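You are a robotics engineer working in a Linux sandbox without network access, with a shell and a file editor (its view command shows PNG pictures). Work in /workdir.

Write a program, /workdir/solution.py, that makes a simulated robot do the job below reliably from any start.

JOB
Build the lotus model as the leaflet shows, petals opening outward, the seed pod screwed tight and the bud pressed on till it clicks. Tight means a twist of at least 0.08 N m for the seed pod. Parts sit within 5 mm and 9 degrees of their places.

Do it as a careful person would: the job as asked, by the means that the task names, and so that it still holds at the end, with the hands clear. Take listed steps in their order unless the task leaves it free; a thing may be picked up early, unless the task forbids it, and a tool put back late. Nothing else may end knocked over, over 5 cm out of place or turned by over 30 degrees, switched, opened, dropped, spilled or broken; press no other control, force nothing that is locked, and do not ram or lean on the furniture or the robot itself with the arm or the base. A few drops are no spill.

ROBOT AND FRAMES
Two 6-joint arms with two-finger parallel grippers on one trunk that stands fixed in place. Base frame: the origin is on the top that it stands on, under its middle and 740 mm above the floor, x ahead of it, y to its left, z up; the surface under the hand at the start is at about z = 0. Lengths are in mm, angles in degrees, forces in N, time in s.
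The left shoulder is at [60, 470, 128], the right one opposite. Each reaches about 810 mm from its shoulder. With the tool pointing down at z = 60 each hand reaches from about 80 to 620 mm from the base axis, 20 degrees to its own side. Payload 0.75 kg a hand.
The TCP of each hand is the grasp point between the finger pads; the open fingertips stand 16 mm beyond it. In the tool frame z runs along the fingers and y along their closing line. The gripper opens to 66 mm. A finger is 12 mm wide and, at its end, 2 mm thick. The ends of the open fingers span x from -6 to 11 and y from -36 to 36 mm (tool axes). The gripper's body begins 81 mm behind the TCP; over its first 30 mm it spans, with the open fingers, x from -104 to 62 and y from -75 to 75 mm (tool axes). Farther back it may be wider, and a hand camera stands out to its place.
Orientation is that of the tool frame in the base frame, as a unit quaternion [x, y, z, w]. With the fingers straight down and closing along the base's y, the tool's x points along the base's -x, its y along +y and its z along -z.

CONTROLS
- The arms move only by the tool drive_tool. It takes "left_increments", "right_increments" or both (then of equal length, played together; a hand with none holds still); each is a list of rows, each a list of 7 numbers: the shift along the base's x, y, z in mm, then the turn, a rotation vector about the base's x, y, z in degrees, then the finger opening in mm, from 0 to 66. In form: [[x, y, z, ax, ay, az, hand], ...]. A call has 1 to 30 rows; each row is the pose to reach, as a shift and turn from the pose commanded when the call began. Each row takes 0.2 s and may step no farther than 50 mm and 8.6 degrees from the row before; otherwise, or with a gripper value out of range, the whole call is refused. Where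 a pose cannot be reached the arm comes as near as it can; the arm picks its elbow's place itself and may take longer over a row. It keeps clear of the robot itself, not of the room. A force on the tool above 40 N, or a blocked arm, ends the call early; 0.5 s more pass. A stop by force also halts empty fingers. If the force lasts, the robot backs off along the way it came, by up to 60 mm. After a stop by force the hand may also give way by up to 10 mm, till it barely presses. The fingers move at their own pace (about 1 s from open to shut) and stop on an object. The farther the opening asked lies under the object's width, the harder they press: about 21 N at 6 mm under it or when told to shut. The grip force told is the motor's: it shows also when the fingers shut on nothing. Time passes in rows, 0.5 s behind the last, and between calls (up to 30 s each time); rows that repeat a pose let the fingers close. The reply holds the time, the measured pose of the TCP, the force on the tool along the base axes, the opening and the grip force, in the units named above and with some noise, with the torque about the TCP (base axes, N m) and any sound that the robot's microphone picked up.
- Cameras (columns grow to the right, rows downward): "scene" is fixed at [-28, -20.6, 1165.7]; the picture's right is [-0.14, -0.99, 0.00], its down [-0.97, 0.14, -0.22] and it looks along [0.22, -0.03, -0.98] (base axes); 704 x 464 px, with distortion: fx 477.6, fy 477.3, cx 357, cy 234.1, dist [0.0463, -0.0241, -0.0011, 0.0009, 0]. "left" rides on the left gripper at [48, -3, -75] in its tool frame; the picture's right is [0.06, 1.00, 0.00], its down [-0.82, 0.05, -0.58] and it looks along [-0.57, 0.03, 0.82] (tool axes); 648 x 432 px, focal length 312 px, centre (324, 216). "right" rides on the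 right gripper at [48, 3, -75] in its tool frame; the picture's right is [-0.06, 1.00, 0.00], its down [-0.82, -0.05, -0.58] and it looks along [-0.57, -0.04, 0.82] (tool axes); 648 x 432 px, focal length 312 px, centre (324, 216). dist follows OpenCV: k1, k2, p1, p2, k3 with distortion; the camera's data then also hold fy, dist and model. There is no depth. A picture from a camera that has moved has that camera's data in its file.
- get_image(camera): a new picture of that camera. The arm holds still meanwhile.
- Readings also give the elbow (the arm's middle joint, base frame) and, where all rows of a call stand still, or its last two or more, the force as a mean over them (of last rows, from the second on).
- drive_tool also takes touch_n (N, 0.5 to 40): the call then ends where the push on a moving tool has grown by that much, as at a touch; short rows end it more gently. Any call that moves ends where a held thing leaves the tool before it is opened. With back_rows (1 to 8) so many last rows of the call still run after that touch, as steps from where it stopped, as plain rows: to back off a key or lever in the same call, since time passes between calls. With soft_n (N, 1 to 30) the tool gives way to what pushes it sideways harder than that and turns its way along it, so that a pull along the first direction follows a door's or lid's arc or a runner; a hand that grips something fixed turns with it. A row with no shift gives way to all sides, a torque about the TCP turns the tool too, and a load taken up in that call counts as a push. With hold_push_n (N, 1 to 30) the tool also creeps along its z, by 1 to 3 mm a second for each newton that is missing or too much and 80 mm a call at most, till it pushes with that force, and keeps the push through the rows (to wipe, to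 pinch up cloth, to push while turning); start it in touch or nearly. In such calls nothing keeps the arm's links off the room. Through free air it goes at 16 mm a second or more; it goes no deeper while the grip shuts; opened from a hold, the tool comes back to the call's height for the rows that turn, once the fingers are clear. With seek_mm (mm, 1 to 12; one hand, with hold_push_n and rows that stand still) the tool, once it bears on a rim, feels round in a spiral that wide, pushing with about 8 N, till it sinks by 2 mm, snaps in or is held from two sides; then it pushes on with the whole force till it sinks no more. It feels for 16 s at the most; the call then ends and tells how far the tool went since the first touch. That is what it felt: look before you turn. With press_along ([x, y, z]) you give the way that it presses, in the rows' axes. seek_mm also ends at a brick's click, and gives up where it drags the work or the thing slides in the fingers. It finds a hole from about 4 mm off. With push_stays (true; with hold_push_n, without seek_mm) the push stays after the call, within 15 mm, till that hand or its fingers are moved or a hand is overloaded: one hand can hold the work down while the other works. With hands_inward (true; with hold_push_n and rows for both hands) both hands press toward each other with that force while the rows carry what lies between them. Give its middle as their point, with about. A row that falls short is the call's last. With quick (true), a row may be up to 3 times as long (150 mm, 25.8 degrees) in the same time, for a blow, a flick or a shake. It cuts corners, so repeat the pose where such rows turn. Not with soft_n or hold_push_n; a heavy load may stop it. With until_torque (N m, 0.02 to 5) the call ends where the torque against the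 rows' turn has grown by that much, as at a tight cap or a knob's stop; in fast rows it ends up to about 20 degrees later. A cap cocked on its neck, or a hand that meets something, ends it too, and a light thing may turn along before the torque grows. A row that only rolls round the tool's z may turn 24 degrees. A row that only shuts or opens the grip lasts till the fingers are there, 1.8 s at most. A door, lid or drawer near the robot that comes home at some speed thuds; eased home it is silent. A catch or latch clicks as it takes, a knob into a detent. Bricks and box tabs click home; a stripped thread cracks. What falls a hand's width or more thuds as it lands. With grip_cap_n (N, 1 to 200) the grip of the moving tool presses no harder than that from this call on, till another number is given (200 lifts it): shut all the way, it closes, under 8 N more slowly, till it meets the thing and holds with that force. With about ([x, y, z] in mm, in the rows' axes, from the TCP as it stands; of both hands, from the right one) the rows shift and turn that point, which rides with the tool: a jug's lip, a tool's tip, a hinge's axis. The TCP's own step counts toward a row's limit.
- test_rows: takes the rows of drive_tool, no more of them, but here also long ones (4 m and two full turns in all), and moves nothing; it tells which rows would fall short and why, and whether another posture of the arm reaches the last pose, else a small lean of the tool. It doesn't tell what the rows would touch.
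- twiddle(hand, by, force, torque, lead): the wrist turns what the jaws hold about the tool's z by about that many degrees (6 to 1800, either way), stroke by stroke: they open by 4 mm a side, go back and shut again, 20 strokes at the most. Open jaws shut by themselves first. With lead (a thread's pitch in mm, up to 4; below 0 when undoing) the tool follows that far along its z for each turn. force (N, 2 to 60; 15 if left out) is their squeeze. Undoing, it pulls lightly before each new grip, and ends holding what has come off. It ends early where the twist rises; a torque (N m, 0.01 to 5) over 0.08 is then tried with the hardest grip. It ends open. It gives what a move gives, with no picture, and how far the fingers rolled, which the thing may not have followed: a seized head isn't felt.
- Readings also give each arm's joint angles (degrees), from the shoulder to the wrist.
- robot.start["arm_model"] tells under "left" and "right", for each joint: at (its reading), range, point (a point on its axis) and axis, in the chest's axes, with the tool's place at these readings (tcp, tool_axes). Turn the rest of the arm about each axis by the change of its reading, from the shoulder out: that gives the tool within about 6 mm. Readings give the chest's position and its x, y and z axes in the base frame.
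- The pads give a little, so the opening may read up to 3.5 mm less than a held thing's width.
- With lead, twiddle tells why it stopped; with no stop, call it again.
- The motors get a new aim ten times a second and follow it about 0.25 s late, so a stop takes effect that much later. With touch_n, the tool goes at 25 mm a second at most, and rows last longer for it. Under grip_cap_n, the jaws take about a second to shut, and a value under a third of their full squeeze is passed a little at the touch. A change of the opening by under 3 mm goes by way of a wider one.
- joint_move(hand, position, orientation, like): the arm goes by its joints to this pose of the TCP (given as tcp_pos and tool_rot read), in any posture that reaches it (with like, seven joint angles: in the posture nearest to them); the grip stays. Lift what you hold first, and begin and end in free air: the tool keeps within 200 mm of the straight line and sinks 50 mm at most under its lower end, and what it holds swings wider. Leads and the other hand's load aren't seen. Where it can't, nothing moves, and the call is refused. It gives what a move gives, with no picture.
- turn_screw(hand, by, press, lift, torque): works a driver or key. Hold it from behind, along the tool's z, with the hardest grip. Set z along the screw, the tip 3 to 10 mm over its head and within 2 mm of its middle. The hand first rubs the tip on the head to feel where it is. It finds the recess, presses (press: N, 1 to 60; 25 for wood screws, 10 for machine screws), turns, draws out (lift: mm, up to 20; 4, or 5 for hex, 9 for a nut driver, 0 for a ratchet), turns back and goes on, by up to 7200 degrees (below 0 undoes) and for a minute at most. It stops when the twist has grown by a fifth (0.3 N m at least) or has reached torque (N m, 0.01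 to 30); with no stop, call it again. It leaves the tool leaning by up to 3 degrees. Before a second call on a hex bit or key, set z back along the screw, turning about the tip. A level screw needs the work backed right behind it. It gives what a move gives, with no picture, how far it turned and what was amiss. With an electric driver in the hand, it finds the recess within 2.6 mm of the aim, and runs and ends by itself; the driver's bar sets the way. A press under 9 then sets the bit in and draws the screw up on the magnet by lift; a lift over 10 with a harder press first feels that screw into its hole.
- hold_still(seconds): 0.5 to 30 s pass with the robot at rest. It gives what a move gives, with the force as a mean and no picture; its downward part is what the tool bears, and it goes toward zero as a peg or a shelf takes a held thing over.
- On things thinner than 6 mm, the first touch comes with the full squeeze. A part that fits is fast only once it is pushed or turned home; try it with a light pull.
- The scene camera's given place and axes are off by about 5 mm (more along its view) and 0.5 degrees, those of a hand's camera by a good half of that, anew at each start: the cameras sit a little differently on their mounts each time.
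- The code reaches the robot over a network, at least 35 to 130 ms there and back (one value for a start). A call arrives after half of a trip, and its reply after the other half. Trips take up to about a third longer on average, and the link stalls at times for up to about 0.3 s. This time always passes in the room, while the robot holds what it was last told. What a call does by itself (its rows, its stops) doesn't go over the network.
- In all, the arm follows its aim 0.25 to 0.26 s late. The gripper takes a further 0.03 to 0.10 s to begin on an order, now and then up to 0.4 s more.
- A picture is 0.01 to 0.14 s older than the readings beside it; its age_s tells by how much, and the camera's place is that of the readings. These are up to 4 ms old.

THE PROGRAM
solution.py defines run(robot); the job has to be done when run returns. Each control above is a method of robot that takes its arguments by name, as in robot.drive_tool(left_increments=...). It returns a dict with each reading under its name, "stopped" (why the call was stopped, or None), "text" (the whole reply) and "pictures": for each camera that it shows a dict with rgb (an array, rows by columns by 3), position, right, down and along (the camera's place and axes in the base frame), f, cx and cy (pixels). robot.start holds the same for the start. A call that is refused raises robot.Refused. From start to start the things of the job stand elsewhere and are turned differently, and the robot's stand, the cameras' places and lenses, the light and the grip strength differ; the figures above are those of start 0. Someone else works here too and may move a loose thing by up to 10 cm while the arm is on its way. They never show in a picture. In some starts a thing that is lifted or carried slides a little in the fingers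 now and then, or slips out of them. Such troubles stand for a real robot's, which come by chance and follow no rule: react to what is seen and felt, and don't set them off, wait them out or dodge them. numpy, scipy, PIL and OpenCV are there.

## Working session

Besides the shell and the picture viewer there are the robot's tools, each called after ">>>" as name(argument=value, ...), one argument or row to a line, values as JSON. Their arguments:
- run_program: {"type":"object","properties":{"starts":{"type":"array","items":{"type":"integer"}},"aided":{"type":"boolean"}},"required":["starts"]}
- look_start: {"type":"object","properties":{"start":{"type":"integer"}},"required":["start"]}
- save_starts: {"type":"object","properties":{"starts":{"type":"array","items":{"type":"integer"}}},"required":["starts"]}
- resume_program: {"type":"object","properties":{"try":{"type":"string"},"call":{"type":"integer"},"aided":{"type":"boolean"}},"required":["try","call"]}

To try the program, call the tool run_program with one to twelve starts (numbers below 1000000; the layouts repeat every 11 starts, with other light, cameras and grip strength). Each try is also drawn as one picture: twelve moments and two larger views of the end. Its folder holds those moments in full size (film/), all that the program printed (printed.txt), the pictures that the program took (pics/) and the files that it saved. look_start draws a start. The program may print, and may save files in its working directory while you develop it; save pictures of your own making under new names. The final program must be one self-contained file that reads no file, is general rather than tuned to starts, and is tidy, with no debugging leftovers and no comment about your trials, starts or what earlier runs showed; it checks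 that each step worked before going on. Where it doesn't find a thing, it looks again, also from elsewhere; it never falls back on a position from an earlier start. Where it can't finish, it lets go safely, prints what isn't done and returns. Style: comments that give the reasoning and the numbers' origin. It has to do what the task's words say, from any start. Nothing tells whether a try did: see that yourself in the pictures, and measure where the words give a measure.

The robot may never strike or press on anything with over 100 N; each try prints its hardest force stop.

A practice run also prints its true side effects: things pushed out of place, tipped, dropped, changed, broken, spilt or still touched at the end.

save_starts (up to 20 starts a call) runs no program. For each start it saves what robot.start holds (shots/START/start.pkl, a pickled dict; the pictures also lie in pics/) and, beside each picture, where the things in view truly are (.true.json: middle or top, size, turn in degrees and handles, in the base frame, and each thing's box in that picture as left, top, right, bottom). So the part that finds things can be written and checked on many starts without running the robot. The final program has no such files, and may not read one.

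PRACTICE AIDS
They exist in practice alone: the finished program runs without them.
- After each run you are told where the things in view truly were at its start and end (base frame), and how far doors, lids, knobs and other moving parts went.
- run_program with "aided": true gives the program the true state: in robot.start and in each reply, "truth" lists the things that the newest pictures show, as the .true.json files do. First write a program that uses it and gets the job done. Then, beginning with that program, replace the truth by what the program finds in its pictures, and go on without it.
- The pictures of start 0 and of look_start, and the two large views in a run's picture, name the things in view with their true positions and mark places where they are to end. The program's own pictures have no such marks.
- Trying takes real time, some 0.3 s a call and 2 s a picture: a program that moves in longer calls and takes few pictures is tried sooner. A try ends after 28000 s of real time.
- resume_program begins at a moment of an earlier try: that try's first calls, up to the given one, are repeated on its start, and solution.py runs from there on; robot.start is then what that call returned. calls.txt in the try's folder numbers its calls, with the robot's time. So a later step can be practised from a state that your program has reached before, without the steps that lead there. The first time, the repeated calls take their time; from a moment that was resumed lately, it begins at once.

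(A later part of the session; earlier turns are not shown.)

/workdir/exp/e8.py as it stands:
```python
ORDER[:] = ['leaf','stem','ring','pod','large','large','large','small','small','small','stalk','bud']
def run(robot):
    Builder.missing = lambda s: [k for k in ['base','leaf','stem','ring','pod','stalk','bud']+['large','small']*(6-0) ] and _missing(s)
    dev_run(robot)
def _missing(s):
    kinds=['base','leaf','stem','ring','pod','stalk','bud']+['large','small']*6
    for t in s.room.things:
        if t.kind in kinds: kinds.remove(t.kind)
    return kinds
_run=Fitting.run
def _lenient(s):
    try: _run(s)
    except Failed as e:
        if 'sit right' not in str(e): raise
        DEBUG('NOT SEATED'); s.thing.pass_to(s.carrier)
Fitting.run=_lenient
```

>>> run_program(
  starts=[22,24,27],
  aided=true,
)

```text
start 22: the program ran to its end; ended at 806 s after 452 calls; force stops 0; side effects: lotus outer2 is still touched; picture: runs/011_start22/film.png
truly, at the start (base frame, mm): blue pond base middle [216.0, -109.0, 13.0], turned 16.0 degrees; flower stem middle [363.0, 83.0, 70.0], turned -90.0 degrees; large petal middle [179.0, 48.0, 7.0], turned 43.0 degrees; large petal middle [496.0, 258.0, 3.0], turned -68.0 degrees; large petal middle [315.0, 163.0, 25.0], turned -19.0 degrees; large petal middle [420.0, 359.0, 3.0], turned 1.0 degrees; large petal middle [55.0, 322.0, 3.0], turned 43.0 degrees; large petal middle [149.0, 143.0, 3.0], turned 65.0 degrees; small petal middle [394.0, -452.0, 10.0], turned -171.0 degrees; small petal middle [450.0, -350.0, 3.0], turned 29.0 degrees; small petal middle [226.0, -535.0, 5.0], turned 142.0 degrees; small petal middle [292.0, -498.0, 19.0], turned -112.0 degrees; small petal middle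 [282.0, -593.0, 3.0], turned -42.0 degrees; small petal middle [356.0, -573.0, 3.0], turned 142.0 degrees; yellow stamen ring middle [300.0, -332.0, 20.0], turned 25.0 degrees; bud stalk middle [391.0, -395.0, 84.0], turned -90.0 degrees
truly, at the end (base frame, mm): blue pond base middle [216.0, -109.0, 13.0], turned 16.0 degrees; flower stem middle [183.0, -107.0, 64.0], turned 136.0 degrees; large petal middle [179.0, 48.0, 7.0], turned 43.0 degrees; large petal middle [142.0, -152.0, 115.0], turned -134.0 degrees; large petal middle [297.0, -457.0, 275.0], turned 93.0 degrees; large petal middle [420.0, 359.0, 3.0], turned 1.0 degrees; large petal middle [55.0, 322.0, 3.0], turned 43.0 degrees; large petal middle [199.0, -167.0, 115.0], turned -74.0 degrees; small petal middle [394.0, -452.0, 10.0], turned -171.0 degrees; small petal middle [450.0, -350.0, 3.0], turned 29.0 degrees; small petal middle [226.0, -535.0, 5.0], turned 142.0 degrees; small petal middle [292.0, -498.0, 19.0], turned -112.0 degrees; small petal middle [282.0, -593.0, 3.0], turned -42.0 degrees; small petal middle [356.0, -573.0, 3.0], turned 142.0 degrees; yellow stamen ring middle [183.0, -109.0, 112.0], turned -105.0 degrees; bud stalk middle [391.0, -395.0, 84.0], turned -90.0 degrees
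.78] moved=[ 0.1  1.4 -0.2 -1.   0.4 -1.5]
 380   673 next right fit=0.0 relay=inf grasp=None at=None
 384   685   sight large [0.75] moved=[ 0.1  0.4  0.5 -0.2  0.1 -1. ]
 384   685   sight stem [0.74] moved=[-0.7  0.1  0.1 -0.1  0.1  0.6]
 388   689   watch 0.69 0.74 held=[-0.1 -0.1 -0.1  0.1 -0.1  0.1] car=[ 0.1  0.1  0.  -0.1 -0.  -0.1] at=[-0.    0.65 17.05]
 390   692   peck [0. 0.] 0.86 above=[ 0.22  0.26 13.84] felt=[0.13 1.7  6.32]
 391   692   watch 0.83 0.75 held=[ 0.2  0.1  0.  -0.1 -0.2 -0.3] car=[ 0.3 -1.2 -0.1  0.6  0.3 -0.1] at=[-0.17  0.16  6.26]
 392   694   pressed 2 [-0.92  1.61 -0.15] [-0.9 -1.   8.1]
 396   698   watch 0.39 0.64 held=[ 0.5  0.1  1.7 -1.4 -1.5 -3. ] car=[-0.7 -0.8  0.1  0.6 -0.2  0.6] at=[ 0.65  4.16 -0.26]
 396   698 TROUBLE the large petal is not where it was where=watch:1790 < run:1877 < _lenient:2128 < mount:1965 < build:1983
 407   720 plan left [314. 162.  24.] across 0.65 1 -15 1 8 cost=7.17 brushed=0
 411   731   sight large [0.95] moved=[ 0.2 -0.4 -0.1 -0.4  0.1  0. ]
 414   736   at grasp 0.79 [-0.22  0.72  0.04  0.3  -0.42 -0.16]
 415   737   gripped across 0.65 1 -15 1 8 opening=47.0 width=47.3
 417   739   sight large [0.93] moved=[-1.   0.1 -0.1  0.4  0.  -0.6]
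 417   739 next left fit=inf relay=6.3 grasp=flat -1 0 at=[220. 100. 150.]
 420   746   sight large [0.87] moved=[ 0.1 -0.2 -1.9  0.4 -2.5 -0.2]
 423   752   sight large [0.73] moved=[ 0.7 -0.1 -0.3  0.3 -0.3 -0.4]
 430   760   at grasp 0.8 [-0.58  0.55 -0.16 -0.31  0.19  0.2 ]
 431   761   gripped flat -1 0 opening=4.0 width=3
 435   765   sight large [0.78] moved=[-0.3  1.8  0.1 -0.7  0.4 -3. ]
 435   765 next right fit=0.0 relay=inf grasp=None at=None
 439   776   sight large [0.74] moved=[-0.  -0.  -0.2 -0.2  0.4 -0.7]
 439   776   sight stem [0.47] moved=[-0.7 -0.9  0.3  1.  -0.5  0.7]
 439   776 TROUBLE the flower stem is not where it was where=sight:1694 < hover:1799 < run:1872 < _lenient:2128 < mount:1965
 451   798 TROUBLE no way was found to take up the flower stem where=first_step:1652 < mount:1954 < build:1983
 451   798 TROUBLE no way was found to take up the flower stem where=first_step:1652 < mount:1954 < build:1983
 451   798 TROUBLE no way was found to take up the flower stem where=first_step:1652 < mount:1954 < build:1983
 451   798 TROUBLE no way was found to take up the flower stem where=first_step:1652 < mount:1954 < build:1983
 452   806 END ['stem', 'large', 'large', 'small', 'small', 'small', 'stalk', 'bud'] cpu=59.1 mb=247

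start 24: the program ran to its end; ended at 802 s after 455 calls; force stops 0; side effects: lotus outer5 is still touched; picture: runs/011_start24/film.png
truly, at the start (base frame, mm): blue pond base middle [307.0, -27.0, 13.0], turned -90.0 degrees; flower stem middle [183.0, -22.0, 58.0], turned -92.0 degrees; large petal middle [177.0, 359.0, 3.0], turned -17.0 degrees; large petal middle [287.0, 116.0, 11.0], turned -115.0 degrees; large petal middle [124.0, 161.0, 3.0], turned -10.0 degrees; large petal middle [432.0, 385.0, 11.0], turned 118.0 degrees; large petal middle [480.0, 97.0, 3.0], turned 93.0 degrees; large petal middle [164.0, 284.0, 3.0], turned -166.0 degrees; small petal middle [341.0, -516.0, 3.0], turned 82.0 degrees; small petal middle [288.0, -189.0, 11.0], turned -81.0 degrees; small petal middle [206.0, -460.0, 3.0], turned 85.0 degrees; small petal middle [278.0, -494.0, 3.0], turned -4.0 degrees; small petal middle [399.0, -358.0, 11.0], turned 87.0 degrees; small petal middle [492.0, -396.0, 7.0], turned -176.0 degrees; yellow stamen ring middle [98.0, -210.0, 12.0], turned -4.0 degrees; bud stalk middle [441.0, -345.0, 84.0], turned -90.0 degrees
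truly, at the end (base frame, mm): blue pond base middle [304.0, -25.0, 13.0], turned -88.0 degrees; flower stem middle [314.0, 4.0, 64.0], turned 152.0 degrees; large petal middle [177.0, 359.0, 3.0], turned -17.0 degrees; large petal middle [252.0, 2.0, 117.0], turned -178.0 degrees; large petal middle [124.0, 161.0, 3.0], turned -10.0 degrees; large petal middle [342.0, -47.0, 118.0], turned -58.0 degrees; large petal middle [480.0, 97.0, 3.0], turned 93.0 degrees; large petal middle [107.0, -112.0, 299.0], turned -163.0 degrees; small petal middle [341.0, -516.0, 3.0], turned 82.0 degrees; small petal middle [399.0, -358.0, 11.0], turned 87.0 degrees; small petal middle [492.0, -396.0, 7.0], turned -176.0 degrees; yellow stamen ring middle [312.0, 4.0, 112.0], turned 44.0 degrees; bud stalk middle [441.0, -345.0, 84.0], turned -90.0 degrees; round lotus leaf middle [259.0, -60.0, 39.0], turned 155.0 degrees; seed pod middle [312.0, 4.0, 130.0], turned -107.0 degrees; lotus bud middle [253.0, -249.0, 38.0], turned 44.0 degrees
15.38]
 453   799 TROUBLE the flower stem is not where it was where=watch:1790 < enter:1819 < run:1874 < _lenient:2128 < mount:1965
Traceback (most recent call last):
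  File "solution.py", line 1983, in build
    self.mount(self.undone()[0])
    ~~~~~~~~~~^^^^^^^^^^^^^^^^^^
  File "solution.py", line 1965, in mount
    return Fitting(self.hands, arm, thing, seat).run()
           ~~~~~~~~~~~~~~~~~~~~~~~~~~~~~~~~~~~~~~~~~^^
  File "solution.py", line 2128, in _lenient
    try: _run(s)
         ~~~~^^^
  File "solution.py", line 1874, in run
    self.enter()
    ~~~~~~~~~~^^
  File "solution.py", line 1819, in enter
    self.watch([self.link.look(arm)], IN_HAND, np.multiply(IN_MODEL, 0.3))
    ~~~~~~~~~~^^^^^^^^^^^^^^^^^^^^^^^^^^^^^^^^^^^^^^^^^^^^^^^^^^^^^^^^^^^^
  File "solution.py", line 1790, in watch
    raise Lost(thing)
S.Lost: the flower stem is not where it was

During handling of the above exception, another exception occurred:

Traceback (most recent call last):
  File "solution.py", line 2110, in dev_run
    try: b.take_stock(); b.build()
                         ~~~~~~~^^
  File "solution.py", line 1987, in build
    self.recover(trouble)
    ~~~~~~~~~~~~^^^^^^^^^
  File "solution.py", line 1976, in recover
    self.look_for(spot)
    ~~~~~~~~~~~~~^^^^^^
  File "solution.py", line 1948, in look_for
    self.find(self.photograph(spot, 290, 5), spot - [170, 170, 0], spot + 170)
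              ~~~~~~~~~~~~~~~^^^^^^^^^^^^^^
  File "solution.py", line 1939, in photograph
    room.park(room.partner(arm))
    ~~~~~~~~~^^^^^^^^^^^^^^^^^^^
  File "solution.py", line 1379, in park
    self.travel(arm, home)
    ~~~~~~~~~~~^^^^^^^^^^^
  File "solution.py", line 1374, in travel
    self.link.drive({arm: aims + aims[-1:] * rest})
    ~~~~~~~~~~~~~~~^^^^^^^^^^^^^^^^^^^^^^^^^^^^^^^^
  File "solution.py", line 376, in drive
    reply = self.call("drive_tool", **arguments, **options)
  File "solution.py", line 358, in call
    reply = getattr(self.robot, control)(**arguments)
  File "solution.py", line 2006, in f
    r = getattr(s._r, name)(**kw); s.n += 1; s.t = r.get('time', s.t); s.truth = r.get('truth', s.truth)
Refused: row 1 steps farther than a row can; nothing moved
 454   802 END ['stem', 'large', 'large', 'small', 'small', 'small', 'stalk', 'bud'] cpu=56.97 mb=245

start 27: the program ran to its end; ended at 1290 s after 787 calls; force stops 0; side effects: none; picture: runs/011_start27/film.png
truly, at the start (base frame, mm): blue pond base middle [274.0, 93.0, 13.0], turned 175.0 degrees; flower stem middle [463.0, 104.0, 58.0], turned 78.0 degrees; large petal middle [205.0, 341.0, 3.0], turned -145.0 degrees; large petal middle [200.0, 555.0, 3.0], turned 62.0 degrees; large petal middle [412.0, 233.0, 31.0], turned 151.0 degrees; large petal middle [388.0, 321.0, 21.0], turned 0.0 degrees; large petal middle [490.0, 373.0, 6.0], turned -8.0 degrees; large petal middle [324.0, 589.0, 3.0], turned 33.0 degrees; small petal middle [217.0, -327.0, 3.0], turned 71.0 degrees; small petal middle [337.0, -406.0, 3.0], turned -5.0 degrees; small petal middle [187.0, -174.0, 3.0], turned 175.0 degrees; small petal middle [312.0, -72.0, 10.0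], turned -133.0 degrees; small petal middle [488.0, -325.0, 6.0], turned -25.0 degrees; yellow stamen ring middle [523.0, -212.0, 12.0], turned 122.0 degrees; bud stalk middle [441.0, -245.0, 84.0], turned -90.0 degrees; round lotus leaf middle [413.0, -86.0, 41.0], turned -86.0 degrees
truly, at the end (base frame, mm): blue pond base middle [273.0, 93.0, 13.0], turned 175.0 degrees; flower stem middle [302.0, 77.0, 64.0], turned -125.0 degrees; large petal middle [205.0, 341.0, 3.0], turned -145.0 degrees; large petal middle [200.0, 555.0, 3.0], turned 62.0 degrees; large petal middle [297.0, 16.0, 115.0], turned -95.0 degrees; large petal middle [245.0, 53.0, 29.0], turned -151.0 degrees; large petal middle [247.0, 51.0, 116.0], turned -155.0 degrees; large petal middle [351.0, 42.0, 116.0], turned -35.0 degrees; small petal middle [462.0, -411.0, 3.0], turned -51.0 degrees; small petal middle [217.0, -327.0, 3.0], turned 71.0 degrees; small petal middle [337.0, -406.0, 3.0], turned -5.0 degrees; small petal middle [274.0, 90.0, 117.0], turned -134.0 degrees; small petal middle [297.0, 33.0, 123.0], turned -123.0 degrees; small petal middle [274.0, 79.0, 112.0], turned -145.0 degrees; yellow stamen ring middle [302.0, 75.0, 112.0], turned 32.0 degrees; bud stalk middle [441.0, -248.0, 84.0], turned -89.0 degrees

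 702  1150   watch 0.62 0.69 held=[-0.2 -0.1 -0.7  0.2  0.1 -0.4] car=[ 0.2  0.  -0.3  0.  -0.2 -0.1] at=[ 0.23 -0.2  17.82]
 707  1156   peck [0. 0.] 2.36 above=[ 0.79 -0.46 12.64] felt=[-1.75  1.    7.58]
 708  1156   watch 0.62 0.65 held=[-1.7 -1.1 -0.6  2.8 -1.7  3.8] car=[-0.  -0.7 -0.   0.4  0.1  0.1] at=[3.31 5.12 6.36]
 709  1158   pressed 2 [-0.69  4.65  6.48] [ 3.3  6.5 14. ]
 710  1160   pressed 4 [-4.48  3.67  7.05] [ 0.3 -1.1 20. ]
 711  1161   pressed 7 [-6.64  3.26  7.66] [-1.9 -4.2 21.9]
 715  1166   watch 0.11 0.36 held=[-0.9 -0.8  2.1  3.6 -0.1 -2.8] car=[-0.   2.  -0.3 -1.2 -0.2 -0.2] at=[-6.73  5.51  9.71]
 715  1166 TROUBLE the small petal is not where it was where=watch:1790 < run:1877 < _lenient:2128 < mount:1965 < build:1983
 726  1187 plan right [ 191. -170.    4.] across 0.55 1 -15 1 5 cost=8.4 brushed=0
 731  1202   sight small [0.86] moved=[-0.4  0.6 -0.6  1.  -0.1  0.1]
 736  1208   at grasp 0.83 [ 0.15 -0.77 -0.31  0.01 -0.76  0.1 ]
 737  1210   gripped across 0.55 1 -15 1 5 opening=32.0 width=32.95
 739  1212   sight small [0.63, 0.65, 0.64, 0.65, 0.11, 0.63] moved=[ 0.1  0.   0.3  1.4 -0.  -0.7]
 739  1212 next right fit=inf relay=5.99 grasp=flat 1 0 at=[ 220. -200.  150.]
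 741  1215   sight small [0.75] moved=[-0.5 -0.6 -0.2 -0.  -0.6 -0.1]
 744  1222   sight small [0.79] moved=[ 1.8 -0.5 -3.1 -0.5  0.4  0.1]
 752  1231   at grasp 1.19 [ 0.6  -0.38 -1.09 -0.1  -0.05  0.16]
 753  1232   gripped flat 1 0 opening=3.2 width=3
 757  1236   sight small [0.8] moved=[-0.3 -0.8  0.8  1.8 -0.1 -2. ]
 757  1236 next left fit=0.0 relay=inf grasp=None at=None
 760  1245   sight small [0.45, 0.42, 0.38, 0.51, 0.23, 0.61] moved=[ -0.1  -0.5   4.6   0.1 -35.7   4.3]
 760  1245   sight stem [0.69] moved=[-1.1  5.4  1.4 -1.3  0.2  0.2]
 765  1255   watch 0.58 0.70 held=[-0.   0.1 -0.1 -0.   0.  -0.2] car=[ 0.  -0.2 -0.2 -0.4 -0.1  0.1] at=[ 0.47 -0.46 16.3 ]
 770  1261   peck [0. 0.] 3.79 above=[-0.82  1.28 14.28] felt=[-0.72  0.54  7.72]
 771  1261   watch 0.64 0.81 held=[ 0.  -0.1 -0.7  0.2  0.7 -1. ] car=[ 0.2  0.2 -0.  -0.1  0.   0. ] at=[-0.96 -0.05  8.44]
 772  1263   pressed 2 [-1.2  -0.84 -0.6 ] [-0.3 -7.9  7.8]
 776  1267   watch 0.24 0.52 held=[-1.9  0.6  2.8  0.7  4.1  3.1] car=[-0.  -0.5  0.1 -0.1 -0.1  0.4] at=[-5.72 -0.6   3.3 ]
 776  1267 TROUBLE the small petal is not where it was where=watch:1790 < run:1877 < _lenient:2128 < mount:1965 < build:1983
 787  1290 END ['small', 'small', 'small', 'stalk', 'bud'] cpu=75.33 mb=241
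```

```bash
cd /workdir
cut -c1-175 runs/011_start22/printed.txt | sed -n '3,175p'
```

```text
  63   105 stock leaflet [541, -110, 131] 0.41 right tray [303, -377, 13] 0.70 left tray [301, 194, 13] 0.69 base [215, -111, 12] 0.61 stem [362, 82, 69] 0.85 leaf [129, -316,
  63   105 plan right [ 129. -316.   32.] round 0 0 0 cost=0.01 brushed=0
  65   138   sight leaf [0.8] moved=[ 0.2  0.4  0.5  1.  -0.8 -0.1]
  67   142   at grasp 0.63 [-0.18  0.58  0.4   0.1  -0.16 -0.49]
  68   143   gripped round 0 0 0 opening=16.5 width=17.3
  70   145   sight leaf [0.82] moved=[-0.1  0.9 -0.1  0.7 -0.5  0.2]
  70   145 next right fit=0.0 relay=inf grasp=None at=None
  72   148   sight leaf [0.81] moved=[-0.6  0.1  0.1 -0.2  0.1 -0.4]
  72   148   sight base [0.92] moved=[ 0.1  0.   0.4 -0.   0.1 -0.2]
  75   151   watch 0.79 0.95 held=[ 0.  -0.1  0.1  0.  -0.1 -0.2] car=[-0.  -0.  -0.4 -0.1  0.1  0. ] at=[-0.07 -0.43 25.32]
  80   156   peck [0. 0.] 2.09 above=[ 0.04  0.83 21.73] felt=[ 0.28 -0.16 18.63]
  81   156   watch 0.83 0.94 held=[ 0.3  0.1 -0.1  0.  -0.2 -0.9] car=[-0.1  0.1  0.1  0.  -0.   0.2] at=[ 0.08 -0.52 18.59]
  83   158   watch 0.82 0.88 held=[-0.  -0.1 -0.1 -0.  -0.1 -0.5] car=[-0.  -0.   0.1  0.   0.   0.1] at=[-0.19 -0.95 21.8 ]
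  88   163   peck [ 0.   -0.25] 3.37 above=[-1.34 -0.35 22.26] felt=[ 0.61 -0.38 16.04]
  89   163   watch 0.80 0.94 held=[-0.3  0.2  0.2 -0.1  0.  -1.5] car=[ 0.2  0.2 -0.1 -0.  -0.   0. ] at=[ 0.29 -0.18 15.84]
  90   166   pressed 2 [ 0.66 -0.05  0.46] [ 0.   0.6 10.6]
  94   170   watch 0.80 0.92 held=[-0.3 -0.3  0.1 -0.2 -0.6  1. ] car=[-0.1 -0.   0.1  0.   0.  -0. ] at=[ 0.79 -0.56  0.76]
  94   170   left [ 0.79 -0.56  0.76] [ 0.07 -0.66  2.74]
  94   170 plan left [362.  82.  69.] round 0 15 30 cost=0.37 brushed=0
  97   178   sight stem [0.86] moved=[ 0.1 -0.2  0.3 -0.1  0.1 -0. ]
 100   183   at grasp 0.93 [-0.89  0.32  0.33  0.08 -0.13  0.1 ]
 101   184   gripped round 0 15 30 opening=15.0 width=15.8
 103   186   sight stem [0.81] moved=[ 0.  -0.7 -0.4  0.7  0.4 -0.2]
 103   186 next left fit=0.18 relay=inf grasp=None at=None
 106   192   sight stem [0.8] moved=[ 0.6  1.1 -0.2 -0.   0.1 -0.1]
 106   192   sight base [0.91] moved=[ 0.   0.5 -0.1 -0.1  0.  -0.3]
 109   196   watch 0.80 0.88 held=[-0.  0.  0. -0. -0.  0.] car=[-0.  -0.   0.  -0.  -0.1  0.1] at=[-0.49  0.68 25.76]
 114   202   peck [0. 0.] 2.79 above=[ 0.62  0.93 22.87] felt=[-0.29  0.34 18.19]
 115   202   watch 0.82 0.87 held=[-0.  -0.1 -0.2 -0.  -0.   0.1] car=[-0.1 -0.1  0.   0.  -0.  -0. ] at=[-0.31  0.33 18.33]
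 117   203   watch 0.80 0.86 held=[-0.1  0.3  0.4 -0.  -0.3 -0. ] car=[ 0.1  0.1 -0.  -0.  -0.   0. ] at=[-1.34 -0.7  19.28]
 122   209   peck [-0.25 -0.25] 3.84 above=[ 0.18 -1.73 23.16] felt=[ 0.72 -0.31 18.31]
 123   209   watch 0.81 0.89 held=[ 0.2 -0.1 -0.2 -0.   0.2 -0. ] car=[-0. -0. -0.  0. -0.  0.] at=[ 0.2  -0.63 18.47]
 125   210   watch 0.79 0.88 held=[-0.1 -0.2 -0.   0.  -0.2  0. ] car=[-0.1  0.2 -0.  -0.  -0.  -0.1] at=[-1.46 -0.95 19.69]
 130   216   peck [-0.5  0. ] 1.76 above=[-1.18  0.2  23.34] felt=[ 0.62  1.34 21.63]
 131   216   watch 0.81 0.85 held=[-0.4  0.1 -0.  -0.1  0.  -0. ] car=[ 0.2 -0.3 -0.   0.   0.  -0. ] at=[ 0.54  1.41 21.77]
 133   217   watch 0.81 0.81 held=[ 0.4  0.  -0.  -0.1  0.   0. ] car=[ 0.  -0.   0.   0.   0.   0.1] at=[ 1.4   1.62 30.16]
 138   223   peck [0.5 0. ] 3.11 above=[ 0.07 -1.17 20.98] felt=[ 3.54  1.84 22.13]
 139   223   watch 0.79 0.83 held=[ 0.   0.  -0.1  0.   0.  -0.1] car=[-0.   0.2  0.1 -0.  -0.  -0.1] at=[ 3.65  1.82 22.16]
 141   224   watch 0.81 0.87 held=[ 0.  -0.   0.1 -0.  -0.  -0. ] car=[-0.1  0.  -0.  -0.   0.   0. ] at=[ 3.71  2.36 24.53]
 146   230   peck [0.   0.75] 2.23 above=[-0.88  0.61 23.17] felt=[ 0.45  0.19 15.23]
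 147   230   watch 0.80 0.88 held=[-0.2  0.2  0.2 -0.1  0.4 -0.2] car=[ 0.1  0.  -0.   0.  -0.  -0. ] at=[-0.07  0.08 15.12]
 148   232   pressed 2 [1.84 1.03 0.37] [  1.3 -10.6  10.2]
 152   236   watch 0.86 0.89 held=[-0.4  1.9  0.   0.6 -0.5  0.6] car=[-0.2  0.1  0.4 -0.1 -0.  -0.2] at=[-0.32 -0.06  0.69]
 152   236   left [-0.32 -0.06  0.69] [-0.11  0.53  1.77]
 152   236 plan right [ 300. -334.   19.] round 0 0 0 cost=0.03 brushed=0
 155   245   sight ring [0.79] moved=[ 0.1 -0.2  1.1 -0.  -0.  -0.8]
 159   251   at grasp 0.8 [ 0.12 -0.17 -0.72  0.16 -0.71 -0.28]
 160   253   gripped round 0 0 0 opening=31.7 width=35.6
 162   255   sight ring [0.69, 0.67, 0.67, 0.68, 0.33, 0.2] moved=[ 0.6  1.6 -0.3 -1.5  0.6  0.2]
 162   255 next right fit=0.21 relay=inf grasp=None at=None
 165   261   sight ring [0.72, 0.74] moved=[ 1.6 -1.3 -0.2 -0.3 -0.  -1.3]
 165   261   sight stem [0.84] moved=[-0.2 -0.3 -0.3  0.1 -0.  -0.2]
 171   268   watch 0.69 0.83 held=[-0.1 -0.  -0.1  0.   0.   0.8] car=[ 0.1 -0.1  0.1 -0.1  0.1  0.1] at=[-0.55 -0.21 18.95]
 174   271   peck [0. 0.] 0.91 above=[ 0.34  0.13 17.05] felt=[ 0.01 -0.11  7.55]
 175   271   watch 0.78 0.79 held=[ 0.1  0.   0.  -0.  -0.1 -0.9] car=[ 0.   0.  -0.1 -0.   0.   0. ] at=[ 0.04 -0.14  7.61]
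 176   273   pressed 2 [-1.21 -1.07  0.29] [ 1.   1.8 16.3]
 180   278   watch 0.78 0.85 held=[ 1.7  0.3  1.2  0.2 -0.7  0.1] car=[ 0.  -0.1  0.1 -0.1 -0.  -0.1] at=[ 0.16 -0.01  1.63]
 180   278   left [ 0.16 -0.01  1.63] [ 0.64 -0.23  1.3 ]
 180   278 plan right [369. -89.  15.] round 0 0 0 cost=0.0 brushed=0
 182   281   sight pod [0.92] moved=[-0.3  0.2  0.7  0.1  0.2  0.1]
 185   286   at grasp 0.92 [ 0.62 -0.68 -0.6  -0.04  0.01 -0.12]
 186   287   gripped round 0 0 0 opening=30.2 width=31.7
 188   289   sight pod [0.86] moved=[-0.1  0.6 -0.3 -0.  -0.5 -1.3]
 188   289 next right fit=0.11 relay=inf grasp=None at=None
 190   293   sight pod [0.89] moved=[ 0.2 -0.4 -0.1  0.3  0.4 -0.3]
 190   293   sight stem [0.83] moved=[ 0.2 -0.   0.1  0.3 -0.3 -0.1]
 195   298   watch 0.84 0.83 held=[ 0.2  0.1 -0.1 -0.1 -0.1 -0.1] car=[ 0.1  0.3  0.1  0.  -0.2  0. ] at=[ 0.59  0.65 11.55]
 200   303   peck [0. 0.] 2.15 above=[ 0.   -0.88  9.08] felt=[0.07 0.14 5.9 ]
 201   303   watch 0.88 0.80 held=[-0.4 -0.2 -0.3  0.3 -0.  -0.4] car=[ 0.2 -0.5 -0.2  0.  -0.2 -0.6] at=[0.24 0.31 6.37]
 202   307   stroke 0 149.8 [2.   0.8  6.19] [-0.04, -0.18, 0.03] 30.2
 208   320   watch 0.88 0.81 held=[ 0.3 -1.6  0.4  0.6 -0.6  0. ] car=[-0.1 -0.  -0.2 -0.3  0.3 -1.6] at=[0.58 0.32 6.63]
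 214   337   stroke 1 149.72 [1.08 1.15 7.91] [0.07, -0.05, 0.01] 31.4
 220   349   watch 0.90 0.80 held=[ 0.5 -0.5 -1.9 -0.6 -0.9 -0. ] car=[-0.1  0.  -0.1  0.2  0.4 -2.1] at=[0.41 0.43 5.97]
 226   366   stroke 2 149.31 [-0.11  2.65 11.17] [-0.04, 0.04, 0.04] 31.1
 232   379   watch 0.81 0.73 held=[ 1.5  0.  -5.3  0.5 -0.4  0. ] car=[-0.2  0.3 -0.5  0.3  0.2  2.6] at=[0.03 1.02 5.91]
 238   395   stroke 3 148.94 [-0.2   0.8   7.89] [0.05, 0.02, 0.01] 30.9
 244   408   watch 0.89 0.76 held=[ 0.3 -0.1 -3.5  1.5  0.1 -0. ] car=[-0.1 -0.1  0.1 -0.4 -0.  -2.5] at=[0.12 0.48 4.43]
 250   425   stroke 4 149.13 [-0.66  2.16  7.7 ] [-0.07, -0.1, 0.1] 31.0
 256   437   watch 0.87 0.71 held=[ 1.3  0.1 -3.7  2.2 -0.1  0. ] car=[ 0.1 -0.1  0.   0.1  0.1  2.1] at=[-0.01  0.8   3.96]
 262   455   stroke 5 149.62 [-2.63 -0.3   6.13] [0.0, 0.05, 0.05] 30.8
 268   468   watch 0.76 0.72 held=[-0.2  0.9 -4.2 -0.4 -0.4 -0. ] car=[-0.1 -0.1  0.3 -0.2  0.2 -1.6] at=[-1.88 -0.17  1.98]
 274   485   stroke 6 149.61 [-2.53 -2.05  5.88] [-0.18, 0.17, 0.08] 30.9
 280   498   watch 0.80 0.74 held=[-0.5  0.6 -4.9  0.  -0.4 -0. ] car=[-0.1  0.1 -0.1 -0.   0.1 -0.3] at=[-1.95 -1.68  1.04]
 284   513   stroke 7 149.73 [ 0.65 -3.24 -1.43] [0.23, 0.0, -0.02] 31.1
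 290   525   watch 0.79 0.76 held=[-0.8 -0.7  1.3  0.2  0.4  0. ] car=[ 0.   0.1  0.2 -0.1 -0.  -0.9] at=[-0.01 -2.38 -0.14]
 294   532    reply drive_tool stopped in row 4 (right hand): the torque grew by the amount asked; the commanded pose is now the measured one {'stopped in row 4 (right hand)':
 294   532   stroke 8 -134.38 [-0.56 -2.5   0.05] [0.13, 0.0, -0.04] 31.0
 295   544    reply twiddle the twist at the wrist rose to the torque asked for {'fingers rolled': 12.0, 'strokes': 2}
 295   544   twiddle 49.6]
right_tool_rot: [0.994, 0.099, -0.043, -0.011]
right_contact_force: [0.4, 1.6, 1.9]
right_mean force: [0.31, 1.97, 0.93]
right_wrist_torque: [-0.21, 0.02, -0.02]
right_opening: 47.8
right_gripper_force: 0.1
right_joint angles: [69.2, 7.0, 0.0, 96.5, 5.0, 77.7, -123.3]
right_elbow: [95.9, -380.4, 421.4]
chest position: [0.2, 0.0, 128.1]
chest axes: [[1.0, 0.0, 0.0], [0.0, 1.0, 0.0], [0.0, 0.0, 1.0]]
fingers rolled: 12.0
strokes: 2
stopped: the twist at the wrist rose to the torque asked for
 300   550   watch 0.92 0.81 held=[-0.2  0.7  0.7  0.5  2.   0. ] car=[-0.   0.1  0.2  0.5  0.2  2.9] at=[-0.64 -0.93  0.75]
 300   550   left [-0.64 -0.93  0.75] [ -2.98   0.34 -25.46]
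 300   550 plan left [148. 141.   2.] across 0.55 -1 -15 1 8 cost=6.46 brushed=0
 304   562   sight large [0.85] moved=[-0.   0.1 -0.4 -1.   0.4 -0. ]
 311   571   at grasp 1.08 [ 0.76  0.59 -0.41 -0.18 -0.72 -0.35]
 312   573   gripped across 0.55 -1 -15 1 8 opening=48.8 width=50.2
 314   575   sight large [0.74] moved=[ 0.3  0.  -0.4  0.   0.6  0. ]
 314   575 next left fit=inf relay=6.04 grasp=flat 1 0 at=[220. 200. 150.]
 317   581   sight large [0.88] moved=[-0.9 -0.6 -0.   0.2 -0.6  0.1]
 319   586   sight large [0.77] moved=[ 0.7  0.8 -0.8  0.1  0.7  0.6]
 324   592   at grasp 0.73 [-0.43  0.59  0.04  0.01  0.09 -0.18]
 325   594   gripped flat 1 0 opening=3.8 width=3
 329   597   sight large [0.76] moved=[-0.4 -0.5  1.1  0.3  0.6 -0.2]
 329   597 next right fit=0.0 relay=inf grasp=None at=None
 333   611   sight large [0.68, 0.65, 0.55, 0.57, 0.28, 0.56] moved=[ 0.6 -0.3 -0.2  0.3  0.3  0.5]
 333   611   sight stem [0.82] moved=[ 0.8  0.2 -0.9 -0.4 -0.5 -0.2]
 339   617   watch 0.68 0.82 held=[-0.   0.  -0.1 -0.  -0.  -0.1] car=[-0.2 -0.1  0.1 -0.   0.  -0. ] at=[ 0.87 -1.04 16.08]
 344   623   peck [0. 0.] 1.27 above=[ 0.3  -0.41 14.1 ] felt=[ 0.67 -0.79  8.58]
 345   623   watch 0.73 0.84 held=[-0.1 -0.  -0.4 -0.1  0.2 -0.1] car=[-0.2 -0.4  0.2  0.2 -0.1 -0.3] at=[ 0.43 -0.53  8.83]
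 346   625   pressed 2 [-0.88 -1.42  1.2 ] [ 0.9 -1.6  5.6]
 347   626   pressed 4 [-2.74 -0.01  1.44] [ 3.8 -3.6 11. ]
 348   628   pressed 7 [-4.27  3.04  1.44] [ 1.9 -9.9 17.1]
 352   632   watch 0.51 0.78 held=[ 0.  -0.4 -2.6  0.6 -3.8 -3.5] car=[-0.   0.5  0.2  0.1  0.   0.7] at=[-2.97  4.66 -1.58]
 352   632   left [-2.97  4.66 -1.58] [-1.03 -0.38 -4.52]
 352   632 NOT SEATED
 352   632 plan left [495. 257.   2.] across 0.55 1 -15 1 8 cost=6.61 brushed=0
 355   639   sight large [0.95] moved=[-0.  -0.6 -0.2  0.2  0.7 -0.2]
 361   646   at grasp 0.42 [ 0.42  0.08  0.35  0.62  0.51 -0.27]
 362   648   gripped across 0.55 1 -15 1 8 opening=48.9 width=50.2
 364   650   sight large [0.92] moved=[ 0.2  0.4 -0.2  0.2 -0.1 -0.2]
 364   650 next left fit=inf relay=6.04 grasp=flat -1 0 at=[220. 200. 150.]
 366   653   sight large [0.74] moved=[ 0.4 -0.3 -0.5 -0.2 -0.4  0.2]
 369   660   sight large [0.82] moved=[ 0.2 -0.3 -0.4  0.3  0.5 -0.4]
 375   667   at grasp 0.94 [-0.01  0.65 -0.83  0.    0.15  0.08]
 376   669   gripped flat -1 0 opening=4.1 width=3
 380   673   sight large [0.78] moved=[ 0.1  1.4 -0.2 -1.   0.4 -1.5]
 380   673 next right fit=0.0 relay=inf grasp=None at=None
 384   685   sight large [0.75] moved=[ 0.1  0.4  0.5 -0.2  0.1 -1. ]
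 384   685   sight stem [0.74] moved=[-0.7  0.1  0.1 -0.1  0.1  0.6]
 388   689   watch 0.69 0.74 held=[-0.1 -0.1 -0.1  0.1 -0.1  0.1] car=[ 0.1  0.1  0.  -0.1 -0.  -0.1] at=[-0.    0.65 17.05]
 390   692   peck [0. 0.] 0.86 above=[ 0.22  0.26 13.84] felt=[0.13 1.7  6.32]
 391   692   watch 0.83 0.75 held=[ 0.2  0.1  0.  -0.1 -0.2 -0.3] car=[ 0.3 -1.2 -0.1  0.6  0.3 -0.1] at=[-0.17  0.16  6.26]
 392   694   pressed 2 [-0.92  1.61 -0.15] [-0.9 -1.   8.1]
 396   698   watch 0.39 0.64 held=[ 0.5  0.1  1.7 -1.4 -1.5 -3. ] car=[-0.7 -0.8  0.1  0.6 -0.2  0.6] at=[ 0.65  4.16 -0.26]
 396   698 TROUBLE the large petal is not where it was where=watch:1790 < run:1877 < _lenient:2128 < mount:1965 < build:1983
 407   720 plan left [314. 162.  24.] across 0.65 1 -15 1 8 cost=7.17 brushed=0
 411   731   sight large [0.95] moved=[ 0.2 -0.4 -0.1 -0.4  0.1  0. ]
 414   736   at grasp 0.79 [-0.22  0.72  0.04  0.3  -0.42 -0.16]
 415   737   gripped across 0.65 1 -15 1 8 opening=47.0 width=47.3
 417   739   sight large [0.93] moved=[-1.   0.1 -0.1  0.4  0.  -0.6]
 417   739 next left fit=inf relay=6.3 grasp=flat -1 0 at=[220. 100. 150.]
 420   746   sight large [0.87] moved=[ 0.1 -0.2 -1.9  0.4 -2.5 -0.2]
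 423   752   sight large [0.73] moved=[ 0.7 -0.1 -0.3  0.3 -0.3 -0.4]
 430   760   at grasp 0.8 [-0.58  0.55 -0.16 -0.31  0.19  0.2 ]
 431   761   gripped flat -1 0 opening=4.0 width=3
 435   765   sight large [0.78] moved=[-0.3  1.8  0.1 -0.7  0.4 -3. ]
 435   765 next right fit=0.0 relay=inf grasp=None at=None
 439   776   sight large [0.74] moved=[-0.  -0.  -0.2 -0.2  0.4 -0.7]
 439   776   sight stem [0.47] moved=[-0.7 -0.9  0.3  1.  -0.5  0.7]
 439   776 TROUBLE the flower stem is not where it was where=sight:1694 < hover:1799 < run:1872 < _lenient:2128 < mount:1965
 451   798 TROUBLE no way was found to take up the flower stem where=first_step:1652 < mount:1954 < build:1983
 451   798 TROUBLE no way was found to take up the flower stem where=first_step:1652 < mount:1954 < build:1983
 451   798 TROUBLE no way was found to take up the flower stem where=first_step:1652 < mount:1954 < build:1983
 451   798 TROUBLE no way was found to take up the flower stem where=first_step:1652 < mount:1954 < build:1983
 452   806 END ['stem', 'large', 'large', 'small', 'small', 'small', 'stalk', 'bud'] cpu=59.1 mb=247
```

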